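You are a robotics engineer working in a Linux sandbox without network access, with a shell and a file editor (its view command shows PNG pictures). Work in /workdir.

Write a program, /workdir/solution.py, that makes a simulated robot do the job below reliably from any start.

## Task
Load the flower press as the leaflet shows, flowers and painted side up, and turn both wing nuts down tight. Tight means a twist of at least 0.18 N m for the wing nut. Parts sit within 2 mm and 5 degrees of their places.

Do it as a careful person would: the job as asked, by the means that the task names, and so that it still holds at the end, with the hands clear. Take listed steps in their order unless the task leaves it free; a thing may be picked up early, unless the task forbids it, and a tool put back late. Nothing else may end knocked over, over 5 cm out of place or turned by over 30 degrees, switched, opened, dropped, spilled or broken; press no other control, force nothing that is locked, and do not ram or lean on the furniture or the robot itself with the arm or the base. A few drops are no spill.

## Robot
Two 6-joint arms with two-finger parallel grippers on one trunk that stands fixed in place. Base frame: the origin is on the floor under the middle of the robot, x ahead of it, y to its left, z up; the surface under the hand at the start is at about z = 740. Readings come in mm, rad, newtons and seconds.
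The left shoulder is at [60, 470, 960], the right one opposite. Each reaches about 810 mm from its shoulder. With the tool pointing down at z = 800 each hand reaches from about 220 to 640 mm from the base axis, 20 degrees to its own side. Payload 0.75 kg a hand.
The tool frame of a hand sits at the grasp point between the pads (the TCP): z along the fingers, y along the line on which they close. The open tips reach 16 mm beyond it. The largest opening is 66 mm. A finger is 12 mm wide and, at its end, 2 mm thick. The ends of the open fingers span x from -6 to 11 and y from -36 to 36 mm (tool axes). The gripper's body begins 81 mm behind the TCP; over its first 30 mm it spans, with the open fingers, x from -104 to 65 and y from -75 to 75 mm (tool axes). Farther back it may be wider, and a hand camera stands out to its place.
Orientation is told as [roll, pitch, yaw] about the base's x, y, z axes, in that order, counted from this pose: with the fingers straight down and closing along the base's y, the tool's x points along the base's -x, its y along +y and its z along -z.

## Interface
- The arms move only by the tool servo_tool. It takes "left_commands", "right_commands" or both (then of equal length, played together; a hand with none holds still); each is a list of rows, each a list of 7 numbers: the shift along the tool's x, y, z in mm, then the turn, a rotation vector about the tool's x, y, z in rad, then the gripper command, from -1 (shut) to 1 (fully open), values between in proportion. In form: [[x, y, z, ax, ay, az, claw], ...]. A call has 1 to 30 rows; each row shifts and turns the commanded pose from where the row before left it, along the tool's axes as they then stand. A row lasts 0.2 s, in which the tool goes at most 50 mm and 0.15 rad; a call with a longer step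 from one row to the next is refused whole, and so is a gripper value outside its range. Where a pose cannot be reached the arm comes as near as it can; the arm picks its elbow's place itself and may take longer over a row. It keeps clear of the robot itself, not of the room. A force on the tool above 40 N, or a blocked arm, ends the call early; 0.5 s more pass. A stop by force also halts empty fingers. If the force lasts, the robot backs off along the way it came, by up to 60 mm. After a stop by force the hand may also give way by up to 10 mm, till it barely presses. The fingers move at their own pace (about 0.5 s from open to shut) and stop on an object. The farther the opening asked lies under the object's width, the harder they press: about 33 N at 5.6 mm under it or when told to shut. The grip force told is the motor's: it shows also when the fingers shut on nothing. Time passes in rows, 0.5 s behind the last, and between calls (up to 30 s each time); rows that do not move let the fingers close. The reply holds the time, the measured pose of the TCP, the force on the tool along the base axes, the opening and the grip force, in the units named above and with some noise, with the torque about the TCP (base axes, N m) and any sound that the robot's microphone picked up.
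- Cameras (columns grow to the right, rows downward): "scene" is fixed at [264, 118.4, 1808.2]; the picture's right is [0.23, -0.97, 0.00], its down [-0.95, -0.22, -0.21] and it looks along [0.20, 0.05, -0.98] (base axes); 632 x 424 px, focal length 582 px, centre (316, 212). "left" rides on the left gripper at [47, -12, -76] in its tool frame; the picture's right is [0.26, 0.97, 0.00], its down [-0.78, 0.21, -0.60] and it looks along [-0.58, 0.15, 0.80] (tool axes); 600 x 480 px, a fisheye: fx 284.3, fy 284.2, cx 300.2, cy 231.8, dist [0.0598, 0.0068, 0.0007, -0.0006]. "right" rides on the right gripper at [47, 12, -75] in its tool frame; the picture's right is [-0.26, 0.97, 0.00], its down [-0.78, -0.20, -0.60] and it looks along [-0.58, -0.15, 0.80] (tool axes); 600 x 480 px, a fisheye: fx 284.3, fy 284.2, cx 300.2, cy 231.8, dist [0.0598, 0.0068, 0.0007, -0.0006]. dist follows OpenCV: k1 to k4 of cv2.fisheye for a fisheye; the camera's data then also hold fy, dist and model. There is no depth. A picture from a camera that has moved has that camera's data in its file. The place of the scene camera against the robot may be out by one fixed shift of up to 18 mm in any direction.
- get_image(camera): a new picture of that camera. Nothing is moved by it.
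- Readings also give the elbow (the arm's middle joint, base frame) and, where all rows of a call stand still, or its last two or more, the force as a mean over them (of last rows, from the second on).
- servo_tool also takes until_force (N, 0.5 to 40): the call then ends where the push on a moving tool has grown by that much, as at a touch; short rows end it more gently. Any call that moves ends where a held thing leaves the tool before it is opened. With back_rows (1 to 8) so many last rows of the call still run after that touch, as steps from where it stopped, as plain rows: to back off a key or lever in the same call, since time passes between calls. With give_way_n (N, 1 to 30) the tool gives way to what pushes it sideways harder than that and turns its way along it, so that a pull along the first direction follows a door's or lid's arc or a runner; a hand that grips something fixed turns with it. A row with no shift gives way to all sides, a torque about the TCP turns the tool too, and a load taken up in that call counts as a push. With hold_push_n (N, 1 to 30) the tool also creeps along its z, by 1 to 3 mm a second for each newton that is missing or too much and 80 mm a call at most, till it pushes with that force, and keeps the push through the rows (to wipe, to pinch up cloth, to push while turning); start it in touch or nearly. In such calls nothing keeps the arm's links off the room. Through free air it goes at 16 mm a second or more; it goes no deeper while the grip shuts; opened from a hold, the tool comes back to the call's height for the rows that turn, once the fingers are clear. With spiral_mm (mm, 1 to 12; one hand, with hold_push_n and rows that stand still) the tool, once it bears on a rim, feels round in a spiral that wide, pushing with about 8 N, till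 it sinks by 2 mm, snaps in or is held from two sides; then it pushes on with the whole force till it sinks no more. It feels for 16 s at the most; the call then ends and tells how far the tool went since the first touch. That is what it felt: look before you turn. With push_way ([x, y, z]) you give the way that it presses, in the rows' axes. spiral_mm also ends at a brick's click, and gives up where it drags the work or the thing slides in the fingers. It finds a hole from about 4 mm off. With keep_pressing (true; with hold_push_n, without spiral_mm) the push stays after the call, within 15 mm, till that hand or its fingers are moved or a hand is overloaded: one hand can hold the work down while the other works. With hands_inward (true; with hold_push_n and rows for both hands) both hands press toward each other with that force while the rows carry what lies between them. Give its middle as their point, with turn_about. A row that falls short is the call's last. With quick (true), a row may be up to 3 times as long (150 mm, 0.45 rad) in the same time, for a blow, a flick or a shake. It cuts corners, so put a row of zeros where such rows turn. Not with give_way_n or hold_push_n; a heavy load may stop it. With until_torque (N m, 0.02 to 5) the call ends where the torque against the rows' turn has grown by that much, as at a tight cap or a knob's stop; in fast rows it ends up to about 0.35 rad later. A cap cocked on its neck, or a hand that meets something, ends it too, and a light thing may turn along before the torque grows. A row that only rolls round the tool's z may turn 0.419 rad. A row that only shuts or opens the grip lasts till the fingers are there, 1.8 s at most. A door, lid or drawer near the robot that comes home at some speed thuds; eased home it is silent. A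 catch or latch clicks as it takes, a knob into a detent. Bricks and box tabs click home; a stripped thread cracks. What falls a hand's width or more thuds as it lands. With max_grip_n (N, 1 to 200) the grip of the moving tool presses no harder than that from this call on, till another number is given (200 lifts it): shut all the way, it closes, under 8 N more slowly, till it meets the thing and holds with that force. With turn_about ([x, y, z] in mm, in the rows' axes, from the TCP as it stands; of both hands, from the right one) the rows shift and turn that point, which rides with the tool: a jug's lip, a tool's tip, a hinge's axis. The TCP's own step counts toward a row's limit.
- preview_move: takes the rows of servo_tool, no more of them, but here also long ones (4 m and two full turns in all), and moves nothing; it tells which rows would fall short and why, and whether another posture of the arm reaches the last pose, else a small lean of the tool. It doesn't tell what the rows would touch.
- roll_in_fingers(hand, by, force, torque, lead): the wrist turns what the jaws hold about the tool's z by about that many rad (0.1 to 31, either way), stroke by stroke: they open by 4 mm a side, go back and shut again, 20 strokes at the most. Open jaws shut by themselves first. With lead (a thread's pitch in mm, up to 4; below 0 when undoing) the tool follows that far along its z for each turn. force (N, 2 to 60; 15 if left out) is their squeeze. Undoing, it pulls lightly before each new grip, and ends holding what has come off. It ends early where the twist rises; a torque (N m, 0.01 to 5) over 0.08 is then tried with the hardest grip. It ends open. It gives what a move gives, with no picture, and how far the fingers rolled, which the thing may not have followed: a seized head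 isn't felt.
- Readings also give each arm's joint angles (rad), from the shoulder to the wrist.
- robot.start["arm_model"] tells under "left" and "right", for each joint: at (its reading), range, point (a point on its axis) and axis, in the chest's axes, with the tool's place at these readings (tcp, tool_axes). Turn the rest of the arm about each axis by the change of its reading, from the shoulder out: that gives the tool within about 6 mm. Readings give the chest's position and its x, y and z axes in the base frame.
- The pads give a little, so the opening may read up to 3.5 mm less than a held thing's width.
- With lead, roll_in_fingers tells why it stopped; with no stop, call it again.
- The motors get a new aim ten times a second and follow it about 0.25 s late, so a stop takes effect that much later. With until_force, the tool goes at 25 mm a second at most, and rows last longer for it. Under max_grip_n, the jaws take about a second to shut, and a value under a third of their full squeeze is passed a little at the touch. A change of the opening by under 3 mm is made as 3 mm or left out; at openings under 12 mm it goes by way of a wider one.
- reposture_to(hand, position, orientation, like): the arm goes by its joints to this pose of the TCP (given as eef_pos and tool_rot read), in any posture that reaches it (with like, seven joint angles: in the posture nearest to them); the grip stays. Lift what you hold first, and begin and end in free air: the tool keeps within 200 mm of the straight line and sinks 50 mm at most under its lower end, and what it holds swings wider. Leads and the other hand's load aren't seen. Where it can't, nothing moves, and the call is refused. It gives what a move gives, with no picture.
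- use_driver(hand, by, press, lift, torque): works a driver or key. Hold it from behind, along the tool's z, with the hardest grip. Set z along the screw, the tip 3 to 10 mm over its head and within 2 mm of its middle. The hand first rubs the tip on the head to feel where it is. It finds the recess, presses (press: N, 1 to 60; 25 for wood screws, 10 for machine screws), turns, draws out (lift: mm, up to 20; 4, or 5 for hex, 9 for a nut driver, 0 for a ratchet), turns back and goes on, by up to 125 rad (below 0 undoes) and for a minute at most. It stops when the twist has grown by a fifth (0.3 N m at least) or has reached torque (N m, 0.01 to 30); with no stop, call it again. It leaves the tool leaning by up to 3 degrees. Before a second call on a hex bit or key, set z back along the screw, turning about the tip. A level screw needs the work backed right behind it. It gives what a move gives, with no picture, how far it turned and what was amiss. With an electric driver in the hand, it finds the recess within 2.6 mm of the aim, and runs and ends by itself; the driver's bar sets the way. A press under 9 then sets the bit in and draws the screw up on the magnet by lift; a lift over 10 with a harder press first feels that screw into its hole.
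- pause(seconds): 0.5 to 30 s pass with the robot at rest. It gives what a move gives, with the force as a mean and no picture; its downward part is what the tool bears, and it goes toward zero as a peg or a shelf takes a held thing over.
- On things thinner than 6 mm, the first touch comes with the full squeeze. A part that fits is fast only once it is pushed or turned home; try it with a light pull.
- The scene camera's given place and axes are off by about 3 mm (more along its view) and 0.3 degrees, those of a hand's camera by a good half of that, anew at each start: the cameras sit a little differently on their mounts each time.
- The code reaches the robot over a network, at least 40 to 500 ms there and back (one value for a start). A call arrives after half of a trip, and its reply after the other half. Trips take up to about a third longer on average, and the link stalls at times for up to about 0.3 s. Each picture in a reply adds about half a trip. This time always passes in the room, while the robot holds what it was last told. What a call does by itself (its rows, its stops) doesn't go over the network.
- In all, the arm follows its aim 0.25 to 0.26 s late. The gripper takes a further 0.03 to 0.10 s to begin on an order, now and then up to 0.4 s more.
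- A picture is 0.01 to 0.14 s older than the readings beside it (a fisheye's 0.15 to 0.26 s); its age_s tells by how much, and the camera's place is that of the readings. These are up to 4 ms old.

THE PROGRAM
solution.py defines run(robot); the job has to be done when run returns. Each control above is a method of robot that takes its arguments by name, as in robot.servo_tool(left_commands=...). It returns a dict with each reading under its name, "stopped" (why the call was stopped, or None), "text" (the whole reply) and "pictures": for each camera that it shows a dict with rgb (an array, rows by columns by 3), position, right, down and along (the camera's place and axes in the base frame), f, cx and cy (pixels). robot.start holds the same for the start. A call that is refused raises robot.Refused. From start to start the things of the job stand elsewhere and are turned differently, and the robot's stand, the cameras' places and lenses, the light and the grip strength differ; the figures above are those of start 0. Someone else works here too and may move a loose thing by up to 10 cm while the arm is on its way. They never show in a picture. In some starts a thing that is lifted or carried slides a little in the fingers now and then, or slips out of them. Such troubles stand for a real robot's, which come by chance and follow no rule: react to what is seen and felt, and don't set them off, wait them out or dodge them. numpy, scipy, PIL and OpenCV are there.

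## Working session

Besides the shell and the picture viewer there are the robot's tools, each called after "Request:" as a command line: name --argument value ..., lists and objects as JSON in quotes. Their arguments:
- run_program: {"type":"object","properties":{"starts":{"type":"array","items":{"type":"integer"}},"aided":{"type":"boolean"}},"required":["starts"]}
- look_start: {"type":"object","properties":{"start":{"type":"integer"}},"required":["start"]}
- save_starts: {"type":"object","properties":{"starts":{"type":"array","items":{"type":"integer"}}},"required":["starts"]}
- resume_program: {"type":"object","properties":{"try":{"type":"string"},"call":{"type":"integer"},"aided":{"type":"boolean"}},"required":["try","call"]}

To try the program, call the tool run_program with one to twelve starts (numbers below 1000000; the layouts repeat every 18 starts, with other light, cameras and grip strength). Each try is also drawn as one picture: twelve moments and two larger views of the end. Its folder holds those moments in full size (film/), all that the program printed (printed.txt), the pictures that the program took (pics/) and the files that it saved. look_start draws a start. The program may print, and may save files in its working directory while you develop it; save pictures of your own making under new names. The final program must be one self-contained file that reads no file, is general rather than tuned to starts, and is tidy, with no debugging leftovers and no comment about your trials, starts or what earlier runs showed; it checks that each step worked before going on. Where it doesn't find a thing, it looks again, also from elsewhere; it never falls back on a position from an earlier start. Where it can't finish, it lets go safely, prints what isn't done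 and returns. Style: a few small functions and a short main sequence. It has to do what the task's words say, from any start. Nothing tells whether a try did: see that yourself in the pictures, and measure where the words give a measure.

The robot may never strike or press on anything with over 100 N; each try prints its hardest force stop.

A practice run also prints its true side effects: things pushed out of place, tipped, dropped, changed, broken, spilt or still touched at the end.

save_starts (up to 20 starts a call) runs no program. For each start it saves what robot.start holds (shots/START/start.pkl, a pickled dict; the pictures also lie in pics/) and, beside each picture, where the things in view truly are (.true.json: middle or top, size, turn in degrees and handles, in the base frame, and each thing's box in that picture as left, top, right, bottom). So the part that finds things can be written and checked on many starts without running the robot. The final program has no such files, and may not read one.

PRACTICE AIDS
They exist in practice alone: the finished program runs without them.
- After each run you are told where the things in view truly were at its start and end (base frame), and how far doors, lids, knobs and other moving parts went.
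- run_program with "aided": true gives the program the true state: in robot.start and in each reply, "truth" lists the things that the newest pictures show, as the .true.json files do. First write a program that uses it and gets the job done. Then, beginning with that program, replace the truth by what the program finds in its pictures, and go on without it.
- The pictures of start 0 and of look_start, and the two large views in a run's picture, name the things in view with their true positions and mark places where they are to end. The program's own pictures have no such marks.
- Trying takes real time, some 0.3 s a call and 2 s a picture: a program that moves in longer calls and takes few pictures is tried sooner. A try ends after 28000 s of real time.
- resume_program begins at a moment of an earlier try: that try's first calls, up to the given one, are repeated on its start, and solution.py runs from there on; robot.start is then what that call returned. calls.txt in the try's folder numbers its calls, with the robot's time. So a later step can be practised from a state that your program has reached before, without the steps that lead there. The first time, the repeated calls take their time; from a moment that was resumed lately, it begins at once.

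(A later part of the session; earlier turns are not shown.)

Request:
run_program --starts '[108,110,111,112,114,116,117,119,120,121,123,125]' --aided true

```text
start 108: the program ran to its end; ended at 5305 s after 2315 calls; force stops 1, the hardest at 40 N; side effects: press washer1 is still touched; picture: runs/027_start108/film.png
truly, at the start (base frame, mm): press base middle [584.0, 164.0, 771.0], turned 34.0 degrees; cardboard pad middle [456.0, 318.0, 756.0], turned 6.0 degrees; daisy blotter middle [526.0, -84.0, 755.0], turned -1.0 degrees; cardboard pad middle [527.0, -169.0, 756.0], turned -2.0 degrees; violet blotter middle [437.0, 572.0, 755.0], turned 6.0 degrees; cardboard pad middle [450.0, 403.0, 756.0], turned 5.0 degrees; fern blotter middle [526.0, 1.0, 755.0], turned 0.0 degrees; cardboard pad middle [444.0, 487.0, 756.0], turned 3.0 degrees; painted board middle [408.0, -216.0, 754.0], turned 172.0 degrees; washer middle [438.0, 198.0, 755.0], turned -88.0 degrees; washer middle [343.0, 98.0, 755.0], turned -95.0 degrees; wing nut middle [428.0, 77.0, 747.0], turned 176.0 degrees; wing nut middle [306.0, -7.0, 747.0], turned 52.0 degrees; washer rest middle [341.0, 76.0, 747.0], turned -95.0 degrees; washer rest middle [437.0, 220.0, 747.0], turned -88.0 degrees; drying rest middle [527.0, -126.0, 747.0], turned -89.0 degrees
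truly, at the end (base frame, mm): press base middle [238.0, 5.0, 771.0], turned 81.0 degrees; cardboard pad middle [237.0, 5.0, 776.0], turned -99.0 degrees; daisy blotter middle [237.0, 4.0, 759.0], turned 81.0 degrees; cardboard pad middle [237.0, 5.0, 770.0], turned 81.0 degrees; violet blotter middle [237.0, 5.0, 766.0], turned -99.0 degrees; cardboard pad middle [238.0, 6.0, 756.0], turned -99.0 degrees; fern blotter middle [237.0, 6.0, 773.0], turned -99.0 degrees; cardboard pad middle [237.0, 5.0, 763.0], turned -99.0 degrees; painted board middle [237.0, 4.0, 784.0], turned -99.0 degrees; washer middle [321.0, -442.0, 969.0], turned 114.0 degrees; washer middle [284.0, -39.0, 741.0], turned 9.0 degrees; wing nut middle [369.0, -106.0, 749.0], turned 8.0 degrees; wing nut middle [277.0, 195.0, 749.0], turned -180.0 degrees; drying rest middle [448.0, 445.0, 747.0], turned -85.0 degrees; washer rest middle [436.0, 220.0, 747.0], turned -80.0 degrees
Trouble: the washer does not lie around its bolt.
Trouble: the washer is not where it was.
Trouble: the washer does not lie around its bolt.
Trouble: found no way to take a washer.
Trouble: the washer does not lie around its bolt.
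Trouble: the hand was stopped on its way to the washer.
Not done: put on a washer; put on a washer; start a wing nut; start a wing nut; tighten a wing nut; tighten a wing nut.

start 110: the program ran to its end; ended at 3921 s after 1763 calls; force stops 2, the hardest at 61 N; side effects: none; picture: runs/027_start110/film.png
truly, at the start (base frame, mm): press base middle [603.0, 96.0, 771.0], turned -102.0 degrees; cardboard pad middle [559.0, 289.0, 756.0], turned -10.0 degrees; daisy blotter middle [587.0, -151.0, 755.0], turned 7.0 degrees; cardboard pad middle [601.0, -235.0, 756.0], turned 6.0 degrees; violet blotter middle [610.0, 539.0, 755.0], turned -10.0 degrees; cardboard pad middle [576.0, 372.0, 756.0], turned -11.0 degrees; fern blotter middle [574.0, -67.0, 755.0], turned 8.0 degrees; cardboard pad middle [593.0, 456.0, 756.0], turned -13.0 degrees; painted board middle [436.0, -380.0, 746.0], turned -94.0 degrees; washer middle [498.0, 137.0, 755.0], turned -109.0 degrees; washer middle [377.0, 124.0, 755.0], turned -73.0 degrees; wing nut middle [514.0, 12.0, 747.0], turned 146.0 degrees; wing nut middle [266.0, 186.0, 747.0], turned 174.0 degrees; washer rest middle [384.0, 103.0, 747.0], turned -73.0 degrees; drying rest middle [594.0, -192.0, 747.0], turned -81.0 degrees; washer rest middle [505.0, 158.0, 747.0], turned -109.0 degrees
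truly, at the end (base frame, mm): press base middle [284.0, -2.0, 771.0], turned -89.0 degrees; cardboard pad middle [284.0, -1.0, 776.0], turned -89.0 degrees; daisy blotter middle [283.0, -2.0, 759.0], turned 91.0 degrees; cardboard pad middle [283.0, -1.0, 769.0], turned 91.0 degrees; violet blotter middle [283.0, -1.0, 766.0], turned -89.0 degrees; cardboard pad middle [284.0, -1.0, 763.0], turned -89.0 degrees; fern blotter middle [284.0, -1.0, 773.0], turned 91.0 degrees; cardboard pad middle [284.0, -1.0, 756.0], turned -89.0 degrees; painted board middle [283.0, -1.0, 784.0], turned -89.0 degrees; washer middle [283.0, 68.0, 791.0], turned -89.0 degrees; wing nut middle [285.0, -72.0, 807.0], turned 22.0 degrees; wing nut middle [244.0, -106.0, 746.0], turned -140.0 degrees; drying rest middle [585.0, 413.0, 747.0], turned -102.0 degrees; washer rest middle [505.0, 158.0, 747.0], turned -109.0 degrees; washer rest middle [384.0, 103.0, 747.0], turned -73.0 degrees; drying rest middle [594.0, -192.0, 747.0], turned -81.0 degrees
Trouble: the nut is not in the fingers.
Trouble: the nut is not in the fingers.
Trouble: the arm was stopped on its way.
Trouble: the nut is not in the fingers.
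Trouble: the press is not where it was.
Trouble: found no way to take a wing nut.
Trouble: the nut is not in the fingers.
Not done: start a wing nut; start a wing nut; tighten a wing nut; tighten a wing nut.

start 111: the program ran to its end; ended at 3858 s after 1737 calls; force stops 0; side effects: press nut2 is still touched; picture: runs/027_start111/film.png
truly, at the start (base frame, mm): press base middle [552.0, 28.0, 771.0], turned 5.0 degrees; cardboard pad middle [580.0, 191.0, 756.0], turned 21.0 degrees; daisy blotter middle [567.0, -189.0, 755.0], turned -8.0 degrees; cardboard pad middle [558.0, -273.0, 756.0], turned -7.0 degrees; violet blotter middle [498.0, 432.0, 755.0], turned 21.0 degrees; cardboard pad middle [552.0, 271.0, 756.0], turned 20.0 degrees; fern blotter middle [576.0, -105.0, 755.0], turned -7.0 degrees; cardboard pad middle [525.0, 352.0, 756.0], turned 18.0 degrees; painted board middle [603.0, -342.0, 760.0], turned -176.0 degrees; washer middle [340.0, -30.0, 755.0], turned -73.0 degrees; washer middle [400.0, -24.0, 755.0], turned -90.0 degrees; wing nut middle [393.0, 263.0, 747.0], turned -164.0 degrees; wing nut middle [321.0, 210.0, 747.0], turned 139.0 degrees; washer rest middle [333.0, -9.0, 747.0], turned -73.0 degrees; washer rest middle [400.0, -46.0, 747.0], turned -90.0 degrees; drying rest middle [563.0, -231.0, 747.0], turned -96.0 degrees
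truly, at the end (base frame, mm): press base middle [249.0, -6.0, 771.0], turned -90.0 degrees; cardboard pad middle [249.0, -7.0, 776.0], turned -90.0 degrees; daisy blotter middle [248.0, -7.0, 759.0], turned 90.0 degrees; cardboard pad middle [249.0, -7.0, 769.0], turned 90.0 degrees; violet blotter middle [249.0, -7.0, 766.0], turned -90.0 degrees; cardboard pad middle [249.0, -6.0, 756.0], turned -90.0 degrees; fern blotter middle [249.0, -7.0, 773.0], turned 90.0 degrees; cardboard pad middle [249.0, -7.0, 763.0], turned -90.0 degrees; painted board middle [248.0, -7.0, 784.0], turned -90.0 degrees; washer middle [249.0, -76.0, 791.0], turned -161.0 degrees; washer middle [249.0, 64.0, 791.0], turned -126.0 degrees; wing nut middle [262.0, -53.0, 797.0], turned 19.0 degrees; wing nut middle [325.0, 459.0, 980.0], turned -116.0 degrees; drying rest middle [538.0, 313.0, 747.0], turned -71.0 degrees; drying rest middle [564.0, -231.0, 747.0], turned -96.0 degrees
Trouble: the nut is not where it was.
Trouble: the nut is not where it was.
Trouble: the daisy did not come up.
Trouble: the pad did not come up.
Trouble: the nut is not in the fingers.
Trouble: the arm was stopped on its way.
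Trouble: the nut is not in the fingers.
Trouble: the nut is not where it was.
Trouble: the nut is not in the fingers.
Trouble: the arm was stopped on its way.
Not done: start a wing nut; start a wing nut; tighten a wing nut; tighten a wing nut.

start 112: the program ran to its end; ended at 2617 s after 1231 calls; force stops 0; side effects: none; picture: runs/027_start112/film.png
truly, at the start (base frame, mm): press base middle [606.0, 59.0, 771.0], turned 40.0 degrees; cardboard pad middle [572.0, 236.0, 756.0], turned 11.0 degrees; daisy blotter middle [587.0, -201.0, 755.0], turned 5.0 degrees; cardboard pad middle [597.0, -285.0, 756.0], turned 4.0 degrees; violet blotter middle [531.0, 488.0, 755.0], turned 11.0 degrees; cardboard pad middle [559.0, 320.0, 756.0], turned 10.0 degrees; fern blotter middle [577.0, -117.0, 755.0], turned 6.0 degrees; cardboard pad middle [545.0, 404.0, 756.0], turned 8.0 degrees; painted board middle [504.0, -487.0, 746.0], turned 26.0 degrees; washer middle [376.0, 61.0, 755.0], turned -107.0 degrees; washer middle [482.0, 45.0, 755.0], turned -105.0 degrees; wing nut middle [474.0, 103.0, 747.0], turned 91.0 degrees; wing nut middle [361.0, 196.0, 747.0], turned -134.0 degrees; washer rest middle [382.0, 82.0, 747.0], turned -107.0 degrees; washer rest middle [477.0, 23.0, 747.0], turned -105.0 degrees; drying rest middle [552.0, 361.0, 747.0], turned -81.0 degrees
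truly, at the end (base frame, mm): press base middle [273.0, -8.0, 771.0], turned 73.0 degrees; daisy blotter middle [273.0, -9.0, 759.0], turned 72.0 degrees; cardboard pad middle [274.0, -8.0, 763.0], turned 73.0 degrees; violet blotter middle [273.0, -7.0, 766.0], turned -107.0 degrees; cardboard pad middle [273.0, -7.0, 756.0], turned -107.0 degrees; cardboard pad middle [273.0, -8.0, 769.0], turned -107.0 degrees; painted board middle [273.0, -8.0, 784.0], turned 73.0 degrees; washer middle [253.0, -75.0, 791.0], turned -62.0 degrees; washer middle [293.0, 59.0, 791.0], turned 165.0 degrees; wing nut middle [280.0, -165.0, 746.0], turned -120.0 degrees; wing nut middle [289.0, -183.0, 749.0], turned 14.0 degrees; drying rest middle [552.0, 361.0, 747.0], turned -81.0 degrees; drying rest middle [592.0, -243.0, 747.0], turned -83.0 degrees
Trouble: the wing nut is not where it was put.
Trouble: the wing nut missed its bolt.
Trouble: the nut is not where it was.
Trouble: the press is not where it was.
Trouble: the wing nut is not on its bolt.
Trouble: the nut did not go onto the press.
Trouble: the nut is not where it was.
Not done: start a wing nut; tighten a wing nut; tighten a wing nut.

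start 114: the program ran to its end; ended at 4715 s after 2230 calls; force stops 2, the hardest at 43 N; side effects: none; picture: runs/027_start114/film.png
truly, at the start (base frame, mm): press base middle [615.0, 98.0, 771.0], turned -138.0 degrees; cardboard pad middle [506.0, 333.0, 756.0], turned -14.0 degrees; daisy blotter middle [561.0, -158.0, 755.0], turned -7.0 degrees; cardboard pad middle [553.0, -243.0, 756.0], turned -8.0 degrees; violet blotter middle [577.0, 578.0, 755.0], turned -14.0 degrees; cardboard pad middle [530.0, 415.0, 756.0], turned -15.0 degrees; fern blotter middle [568.0, -74.0, 755.0], turned -6.0 degrees; cardboard pad middle [553.0, 497.0, 756.0], turned -17.0 degrees; painted board middle [530.0, -357.0, 758.0], turned -123.0 degrees; washer middle [481.0, 147.0, 755.0], turned -94.0 degrees; washer middle [457.0, 49.0, 755.0], turned -85.0 degrees; wing nut middle [408.0, 95.0, 747.0], turned 90.0 degrees; wing nut middle [386.0, 4.0, 747.0], turned 156.0 degrees; washer rest middle [483.0, 169.0, 747.0], turned -94.0 degrees; washer rest middle [459.0, 27.0, 747.0], turned -85.0 degrees; drying rest middle [557.0, -200.0, 747.0], turned -95.0 degrees
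truly, at the end (base frame, mm): press base middle [263.0, 11.0, 771.0], turned -90.0 degrees; cardboard pad middle [263.0, 12.0, 776.0], turned -90.0 degrees; daisy blotter middle [263.0, 10.0, 759.0], turned 89.0 degrees; cardboard pad middle [263.0, 10.0, 763.0], turned 89.0 degrees; violet blotter middle [263.0, 11.0, 766.0], turned -91.0 degrees; cardboard pad middle [263.0, 12.0, 756.0], turned -90.0 degrees; fern blotter middle [263.0, 10.0, 773.0], turned 90.0 degrees; cardboard pad middle [263.0, 11.0, 769.0], turned -91.0 degrees; painted board middle [262.0, 12.0, 784.0], turned -90.0 degrees; washer middle [263.0, 81.0, 791.0], turned 172.0 degrees; wing nut middle [360.0, -42.0, 749.0], turned 14.0 degrees; wing nut middle [263.0, -59.0, 807.0], turned 160.0 degrees; drying rest middle [542.0, 456.0, 747.0], turned -106.0 degrees; washer rest middle [483.0, 169.0, 747.0], turned -94.0 degrees; drying rest middle [557.0, -200.0, 747.0], turned -95.0 degrees
Trouble: the arm was stopped on its way.
Trouble: the fern did not come up.
Trouble: the arm was stopped on its way.
Trouble: the nut is not in the fingers.
Trouble: the nut did not go onto the press.
Trouble: the nut did not come up.
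Trouble: the nut did not go onto the press.
Trouble: the nut is not in the fingers.
Not done: start a wing nut; start a wing nut; tighten a wing nut; tighten a wing nut.

start 116: the program ran to its end; ended at 3985 s after 1815 calls; force stops 0; side effects: none; picture: runs/027_start116/film.png
truly, at the start (base frame, mm): press base middle [551.0, -50.0, 771.0], turned -19.0 degrees; cardboard pad middle [539.0, 163.0, 756.0], turned -17.0 degrees; daisy blotter middle [506.0, -292.0, 755.0], turned -14.0 degrees; cardboard pad middle [488.0, -375.0, 756.0], turned -15.0 degrees; violet blotter middle [621.0, 405.0, 755.0], turned -17.0 degrees; cardboard pad middle [566.0, 244.0, 756.0], turned -18.0 degrees; fern blotter middle [524.0, -209.0, 755.0], turned -13.0 degrees; cardboard pad middle [594.0, 324.0, 756.0], turned -20.0 degrees; painted board middle [557.0, -536.0, 746.0], turned -90.0 degrees; washer middle [370.0, 47.0, 755.0], turned -114.0 degrees; washer middle [396.0, -44.0, 755.0], turned -99.0 degrees; wing nut middle [352.0, 212.0, 747.0], turned 122.0 degrees; wing nut middle [299.0, 102.0, 747.0], turned 69.0 degrees; drying rest middle [497.0, -333.0, 747.0], turned -102.0 degrees; washer rest middle [379.0, 67.0, 747.0], turned -114.0 degrees; washer rest middle [393.0, -65.0, 747.0], turned -99.0 degrees
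truly, at the end (base frame, mm): press base middle [277.0, -10.0, 771.0], turned -88.0 degrees; cardboard pad middle [276.0, -9.0, 776.0], turned -88.0 degrees; daisy blotter middle [277.0, -9.0, 759.0], turned 92.0 degrees; cardboard pad middle [276.0, -10.0, 763.0], turned 92.0 degrees; violet blotter middle [277.0, -11.0, 766.0], turned -88.0 degrees; cardboard pad middle [277.0, -10.0, 756.0], turned -88.0 degrees; fern blotter middle [276.0, -11.0, 773.0], turned 92.0 degrees; cardboard pad middle [276.0, -9.0, 769.0], turned -88.0 degrees; painted board middle [276.0, -10.0, 784.0], turned -88.0 degrees; washer middle [275.0, 60.0, 791.0], turned -169.0 degrees; washer middle [280.0, -80.0, 791.0], turned -132.0 degrees; wing nut middle [285.0, -58.0, 796.0], turned 114.0 degrees; wing nut middle [207.0, -62.0, 746.0], turned -121.0 degrees; drying rest middle [497.0, -333.0, 747.0], turned -102.0 degrees; drying rest middle [579.0, 284.0, 747.0], turned -109.0 degrees
Trouble: the arm was stopped on its way.
Trouble: the nut is not where it was.
Trouble: the nut is not in the fingers.
Trouble: the nut is not in the fingers.
Trouble: the nut is not where it was.
Trouble: found no way to take a wing nut.
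Trouble: found no way to take a wing nut.
Not done: start a wing nut; start a wing nut; tighten a wing nut; tighten a wing nut.

start 117: the program ran to its end; ended at 5200 s after 2222 calls; force stops 0; side effects: none; picture: runs/027_start117/film.png
truly, at the start (base frame, mm): press base middle [466.0, 6.0, 771.0], turned -88.0 degrees; cardboard pad middle [589.0, 221.0, 756.0], turned 22.0 degrees; daisy blotter middle [572.0, -242.0, 755.0], turned 10.0 degrees; cardboard pad middle [590.0, -325.0, 756.0], turned 9.0 degrees; violet blotter middle [500.0, 460.0, 755.0], turned 22.0 degrees; cardboard pad middle [560.0, 301.0, 756.0], turned 21.0 degrees; fern blotter middle [554.0, -159.0, 755.0], turned 11.0 degrees; cardboard pad middle [530.0, 380.0, 756.0], turned 19.0 degrees; painted board middle [356.0, -419.0, 746.0], turned 12.0 degrees; washer middle [349.0, 40.0, 755.0], turned -62.0 degrees; washer middle [361.0, -30.0, 755.0], turned -88.0 degrees; wing nut middle [587.0, -53.0, 747.0], turned -81.0 degrees; wing nut middle [390.0, 131.0, 747.0], turned -7.0 degrees; washer rest middle [339.0, 60.0, 747.0], turned -62.0 degrees; washer rest middle [361.0, -52.0, 747.0], turned -88.0 degrees; drying rest middle [581.0, -283.0, 747.0], turned -78.0 degrees
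truly, at the end (base frame, mm): press base middle [272.0, -62.0, 771.0], turned -98.0 degrees; cardboard pad middle [272.0, -61.0, 776.0], turned -98.0 degrees; daisy blotter middle [273.0, -61.0, 759.0], turned 82.0 degrees; cardboard pad middle [273.0, -63.0, 756.0], turned 82.0 degrees; violet blotter middle [273.0, -63.0, 766.0], turned -98.0 degrees; cardboard pad middle [273.0, -61.0, 763.0], turned -98.0 degrees; fern blotter middle [273.0, -61.0, 773.0], turned 82.0 degrees; cardboard pad middle [272.0, -62.0, 769.0], turned -98.0 degrees; painted board middle [271.0, -62.0, 784.0], turned 82.0 degrees; washer middle [262.0, -131.0, 791.0], turned 29.0 degrees; washer middle [282.0, 7.0, 791.0], turned -146.0 degrees; wing nut middle [262.0, -132.0, 801.0], turned -16.0 degrees; wing nut middle [180.0, -134.0, 746.0], turned -154.0 degrees; drying rest middle [545.0, 340.0, 747.0], turned -70.0 degrees; drying rest middle [581.0, -283.0, 747.0], turned -78.0 degrees
Trouble: the base is not in the fingers.
Trouble: the nut is not in the fingers.
Trouble: the nut is not in the fingers.
Trouble: found no way to take a wing nut.
Trouble: the nut is not where it was.
Trouble: found no way to take a wing nut.
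Trouble: the nut is not where it was.
Not done: start a wing nut; start a wing nut; tighten a wing nut; tighten a wing nut.

start 119: the program ran to its end; ended at 2683 s after 1211 calls; force stops 0; side effects: none; picture: runs/027_start119/film.png
truly, at the start (base frame, mm): press base middle [329.0, 298.0, 771.0], turned -89.0 degrees; cardboard pad middle [561.0, 249.0, 756.0], turned 8.0 degrees; daisy blotter middle [546.0, -99.0, 755.0], turned -4.0 degrees; cardboard pad middle [543.0, -184.0, 756.0], turned -5.0 degrees; violet blotter middle [534.0, 503.0, 755.0], turned 8.0 degrees; cardboard pad middle [552.0, 334.0, 756.0], turned 7.0 degrees; fern blotter middle [549.0, -14.0, 755.0], turned -3.0 degrees; cardboard pad middle [543.0, 418.0, 756.0], turned 5.0 degrees; painted board middle [434.0, -307.0, 755.0], turned -6.0 degrees; washer middle [422.0, 236.0, 755.0], turned -73.0 degrees; washer middle [416.0, 89.0, 755.0], turned -91.0 degrees; wing nut middle [405.0, -62.0, 747.0], turned 21.0 degrees; wing nut middle [559.0, 54.0, 747.0], turned -173.0 degrees; washer rest middle [415.0, 257.0, 747.0], turned -73.0 degrees; drying rest middle [548.0, 375.0, 747.0], turned -84.0 degrees; washer rest middle [416.0, 67.0, 747.0], turned -91.0 degrees
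truly, at the end (base frame, mm): press base middle [277.0, 1.0, 771.0], turned -93.0 degrees; cardboard pad middle [276.0, 1.0, 777.0], turned -93.0 degrees; daisy blotter middle [276.0, 1.0, 759.0], turned 87.0 degrees; cardboard pad middle [276.0, 2.0, 756.0], turned 87.0 degrees; violet blotter middle [276.0, 0.0, 766.0], turned -93.0 degrees; cardboard pad middle [276.0, 2.0, 770.0], turned -93.0 degrees; fern blotter middle [276.0, 1.0, 773.0], turned 87.0 degrees; cardboard pad middle [276.0, 2.0, 763.0], turned -93.0 degrees; painted board middle [277.0, 0.0, 785.0], turned 88.0 degrees; washer middle [281.0, 70.0, 792.0], turned 177.0 degrees; washer middle [274.0, -69.0, 792.0], turned 59.0 degrees; wing nut middle [301.0, 160.0, 747.0], turned -110.0 degrees; wing nut middle [273.0, -69.0, 801.0], turned -86.0 degrees; drying rest middle [548.0, 379.0, 747.0], turned -84.0 degrees; washer rest middle [415.0, 257.0, 747.0], turned -73.0 degrees
Trouble: the washer is not where it was.
Trouble: the wing nut is not on its bolt.
Trouble: the wing nut is not on its bolt.
Trouble: the wing nut is not on its bolt.
Trouble: the wing nut is not on its bolt.
Trouble: the wing nut is not on its bolt.
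Trouble: the wing nut is not on its bolt.
Trouble: the wing nut is not on its bolt.
Not done: tighten a wing nut.

start 120: the program ran to its end; ended at 5784 s after 2570 calls; force stops 0; side effects: none; picture: runs/027_start120/film.png
truly, at the start (base frame, mm): press base middle [620.0, 113.0, 771.0], turned -118.0 degrees; cardboard pad middle [543.0, 304.0, 756.0], turned 4.0 degrees; daisy blotter middle [580.0, -173.0, 755.0], turned -14.0 degrees; cardboard pad middle [563.0, -256.0, 756.0], turned -15.0 degrees; violet blotter middle [535.0, 559.0, 755.0], turned 4.0 degrees; cardboard pad middle [540.0, 389.0, 756.0], turned 3.0 degrees; fern blotter middle [598.0, -90.0, 755.0], turned -13.0 degrees; cardboard pad middle [538.0, 474.0, 756.0], turned 1.0 degrees; painted board middle [723.0, -349.0, 746.0], turned 175.0 degrees; washer middle [392.0, 67.0, 755.0], turned -86.0 degrees; wing nut middle [360.0, -21.0, 747.0], turned -144.0 degrees; wing nut middle [419.0, 293.0, 747.0], turned 120.0 degrees; washer rest middle [390.0, 88.0, 747.0], turned -86.0 degrees; washer rest middle [493.0, 77.0, 747.0], turned -68.0 degrees; drying rest middle [539.0, 431.0, 747.0], turned -88.0 degrees
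truly, at the end (base frame, mm): press base middle [284.0, -13.0, 771.0], turned -100.0 degrees; cardboard pad middle [284.0, -14.0, 776.0], turned -101.0 degrees; daisy blotter middle [284.0, -14.0, 759.0], turned 79.0 degrees; cardboard pad middle [284.0, -14.0, 769.0], turned 79.0 degrees; violet blotter middle [283.0, -14.0, 766.0], turned -101.0 degrees; cardboard pad middle [284.0, -14.0, 756.0], turned -101.0 degrees; fern blotter middle [283.0, -14.0, 773.0], turned 79.0 degrees; cardboard pad middle [284.0, -14.0, 763.0], turned -101.0 degrees; painted board middle [285.0, -13.0, 784.0], turned -100.0 degrees; wing nut middle [271.0, -82.0, 807.0], turned -172.0 degrees; wing nut middle [288.0, -67.0, 797.0], turned -19.0 degrees; drying rest middle [540.0, 431.0, 747.0], turned -88.0 degrees; drying rest middle [572.0, -214.0, 747.0], turned -102.0 degrees
Trouble: the fern did not go onto the press.
Trouble: the nut is not in the fingers.
Trouble: the nut is not in the fingers.
Trouble: the nut is not in the fingers.
Trouble: the nut is not where it was.
Trouble: found no way to take a wing nut.
Trouble: found no way to take a wing nut.
Trouble: the nut is not where it was.
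Trouble: the nut is not where it was.
Trouble: found no way to take a wing nut.
Trouble: found no way to take a wing nut.
Not done: start a wing nut; tighten a wing nut; tighten a wing nut.

start 121: the program ran to its end; ended at 2035 s after 919 calls; force stops 0; side effects: none; picture: runs/027_start121/film.png
truly, at the start (base frame, mm): press base middle [646.0, 124.0, 771.0], turned -100.0 degrees; cardboard pad middle [586.0, 295.0, 756.0], turned -6.0 degrees; daisy blotter middle [572.0, -146.0, 755.0], turned 9.0 degrees; cardboard pad middle [588.0, -230.0, 756.0], turned 8.0 degrees; violet blotter middle [621.0, 548.0, 755.0], turned -6.0 degrees; cardboard pad middle [598.0, 379.0, 756.0], turned -7.0 degrees; fern blotter middle [556.0, -63.0, 755.0], turned 10.0 degrees; cardboard pad middle [609.0, 464.0, 756.0], turned -9.0 degrees; painted board middle [624.0, -436.0, 746.0], turned -157.0 degrees; washer middle [534.0, 101.0, 755.0], turned -108.0 degrees; washer middle [395.0, 105.0, 755.0], turned -63.0 degrees; wing nut middle [414.0, 278.0, 747.0], turned 93.0 degrees; wing nut middle [312.0, 94.0, 747.0], turned 77.0 degrees; washer rest middle [405.0, 85.0, 747.0], turned -63.0 degrees; washer rest middle [540.0, 122.0, 747.0], turned -108.0 degrees; drying rest middle [603.0, 421.0, 747.0], turned -98.0 degrees
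truly, at the end (base frame, mm): press base middle [281.0, -5.0, 771.0], turned -91.0 degrees; cardboard pad middle [280.0, -4.0, 776.0], turned -91.0 degrees; daisy blotter middle [280.0, -6.0, 759.0], turned 89.0 degrees; cardboard pad middle [280.0, -6.0, 756.0], turned 89.0 degrees; violet blotter middle [281.0, -5.0, 766.0], turned -91.0 degrees; cardboard pad middle [280.0, -5.0, 763.0], turned -91.0 degrees; fern blotter middle [280.0, -6.0, 773.0], turned 89.0 degrees; cardboard pad middle [280.0, -4.0, 769.0], turned -91.0 degrees; painted board middle [281.0, -6.0, 784.0], turned -91.0 degrees; washer middle [530.0, 51.0, 741.0], turned -90.0 degrees; washer middle [279.0, -75.0, 791.0], turned 131.0 degrees; wing nut middle [284.0, -184.0, 749.0], turned -2.0 degrees; wing nut middle [390.0, -138.0, 749.0], turned 0.0 degrees; drying rest middle [603.0, 421.0, 747.0], turned -98.0 degrees; drying rest middle [580.0, -188.0, 747.0], turned -79.0 degrees; washer rest middle [405.0, 85.0, 747.0], turned -63.0 degrees
Trouble: the washer is not where it was.
Trouble: the washer is not where it was.
Trouble: the fingers missed the washer.
Trouble: the fingers missed the washer.
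Trouble: the fingers missed the washer.
Trouble: the fingers missed the washer.
Trouble: the fingers missed the washer.
Not done: put on a washer; start a wing nut; start a wing nut; tighten a wing nut; tighten a wing nut.

start 123: the program ran to its end; ended at 2972 s after 1420 calls; force stops 0; side effects: press nut2 is still touched; picture: runs/027_start123/film.png
truly, at the start (base frame, mm): press base middle [524.0, 101.0, 771.0], turned 16.0 degrees; cardboard pad middle [494.0, 282.0, 756.0], turned -4.0 degrees; daisy blotter middle [434.0, -136.0, 755.0], turned -20.0 degrees; cardboard pad middle [407.0, -217.0, 756.0], turned -21.0 degrees; violet blotter middle [520.0, 536.0, 755.0], turned -4.0 degrees; cardboard pad middle [503.0, 367.0, 756.0], turned -5.0 degrees; fern blotter middle [461.0, -55.0, 755.0], turned -19.0 degrees; cardboard pad middle [511.0, 451.0, 756.0], turned -7.0 degrees; painted board middle [314.0, -111.0, 746.0], turned 67.0 degrees; washer middle [339.0, 146.0, 755.0], turned -86.0 degrees; washer middle [398.0, 80.0, 755.0], turned -88.0 degrees; wing nut middle [329.0, 367.0, 747.0], turned -119.0 degrees; wing nut middle [412.0, 189.0, 747.0], turned -45.0 degrees; drying rest middle [421.0, -176.0, 747.0], turned -108.0 degrees; washer rest middle [398.0, 58.0, 747.0], turned -88.0 degrees; washer rest middle [338.0, 168.0, 747.0], turned -86.0 degrees
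truly, at the end (base frame, mm): press base middle [263.0, 44.0, 771.0], turned 89.0 degrees; cardboard pad middle [263.0, 44.0, 776.0], turned -91.0 degrees; cardboard pad middle [263.0, 45.0, 769.0], turned -91.0 degrees; painted board middle [263.0, 44.0, 784.0], turned 89.0 degrees; washer middle [264.0, 114.0, 791.0], turned -175.0 degrees; wing nut middle [261.0, -26.0, 807.0], turned 60.0 degrees; wing nut middle [326.0, 466.0, 987.0], turned -95.0 degrees; drying rest middle [507.0, 409.0, 747.0], turned -96.0 degrees; drying rest middle [421.0, -176.0, 747.0], turned -108.0 degrees; washer rest middle [338.0, 168.0, 747.0], turned -86.0 degrees
Trouble: the nut is not where it was.
Trouble: the nut is not in the fingers.
Trouble: the nut is not where it was.
Trouble: the nut is not where it was.
Trouble: the arm was stopped on its way.
Trouble: the nut is not where it was.
Trouble: found no way to take a wing nut.
Not done: start a wing nut; tighten a wing nut; tighten a wing nut.

start 125: the program ran to its end; ended at 5792 s after 2425 calls; force stops 0; side effects: none; picture: runs/027_start125/film.png
truly, at the start (base frame, mm): press base middle [528.0, 77.0, 771.0], turned -84.0 degrees; cardboard pad middle [503.0, 252.0, 756.0], turned 12.0 degrees; daisy blotter middle [398.0, -185.0, 755.0], turned 7.0 degrees; cardboard pad middle [411.0, -269.0, 756.0], turned 6.0 degrees; violet blotter middle [457.0, 502.0, 755.0], turned 12.0 degrees; cardboard pad middle [488.0, 335.0, 756.0], turned 11.0 degrees; fern blotter middle [385.0, -101.0, 755.0], turned 8.0 degrees; cardboard pad middle [472.0, 419.0, 756.0], turned 9.0 degrees; painted board middle [677.0, -396.0, 746.0], turned 139.0 degrees; washer middle [399.0, 80.0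, 755.0], turned -98.0 degrees; washer middle [450.0, 24.0, 755.0], turned -93.0 degrees; wing nut middle [617.0, 120.0, 747.0], turned 77.0 degrees; wing nut middle [323.0, -15.0, 747.0], turned -50.0 degrees; drying rest middle [404.0, -227.0, 747.0], turned -81.0 degrees; washer rest middle [402.0, 102.0, 747.0], turned -98.0 degrees; washer rest middle [449.0, 2.0, 747.0], turned -93.0 degrees
truly, at the end (base frame, mm): press base middle [271.0, 39.0, 771.0], turned -86.0 degrees; painted board middle [270.0, 39.0, 784.0], turned -86.0 degrees; washer middle [265.0, 109.0, 791.0], turned -179.0 degrees; wing nut middle [324.0, 326.0, 749.0], turned 117.0 degrees; wing nut middle [276.0, -31.0, 801.0], turned -35.0 degrees; drying rest middle [481.0, 376.0, 747.0], turned -80.0 degrees; drying rest middle [404.0, -227.0, 747.0], turned -81.0 degrees; washer rest middle [402.0, 102.0, 747.0], turned -98.0 degrees
Trouble: the nut is not where it was.
Trouble: the nut is not where it was.
Trouble: the washer is not where it was.
Trouble: the arm was stopped on its way.
Trouble: the washer is not where it was.
Trouble: the nut is not where it was.
Trouble: the nut is not in the fingers.
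Trouble: the nut did not go onto the press.
Trouble: the nut is not where it was.
Trouble: the nut did not go onto the press.
Trouble: the nut did not go onto the press.
Not done: start a wing nut; start a wing nut; tighten a wing nut; tighten a wing nut.
```

```bash
cd /workdir && wc -l src/*
```

```text
   26 src/a0_const.py
   73 src/a_geom.py
  206 src/c_see.py
  165 src/d_find.py
  185 src/e_arm.py
  174 src/f_survey.py
  166 src/g_plan.py
  242 src/h_skills.py
  141 src/i_steps.py
   44 src/j_main.py
 1422 total
```

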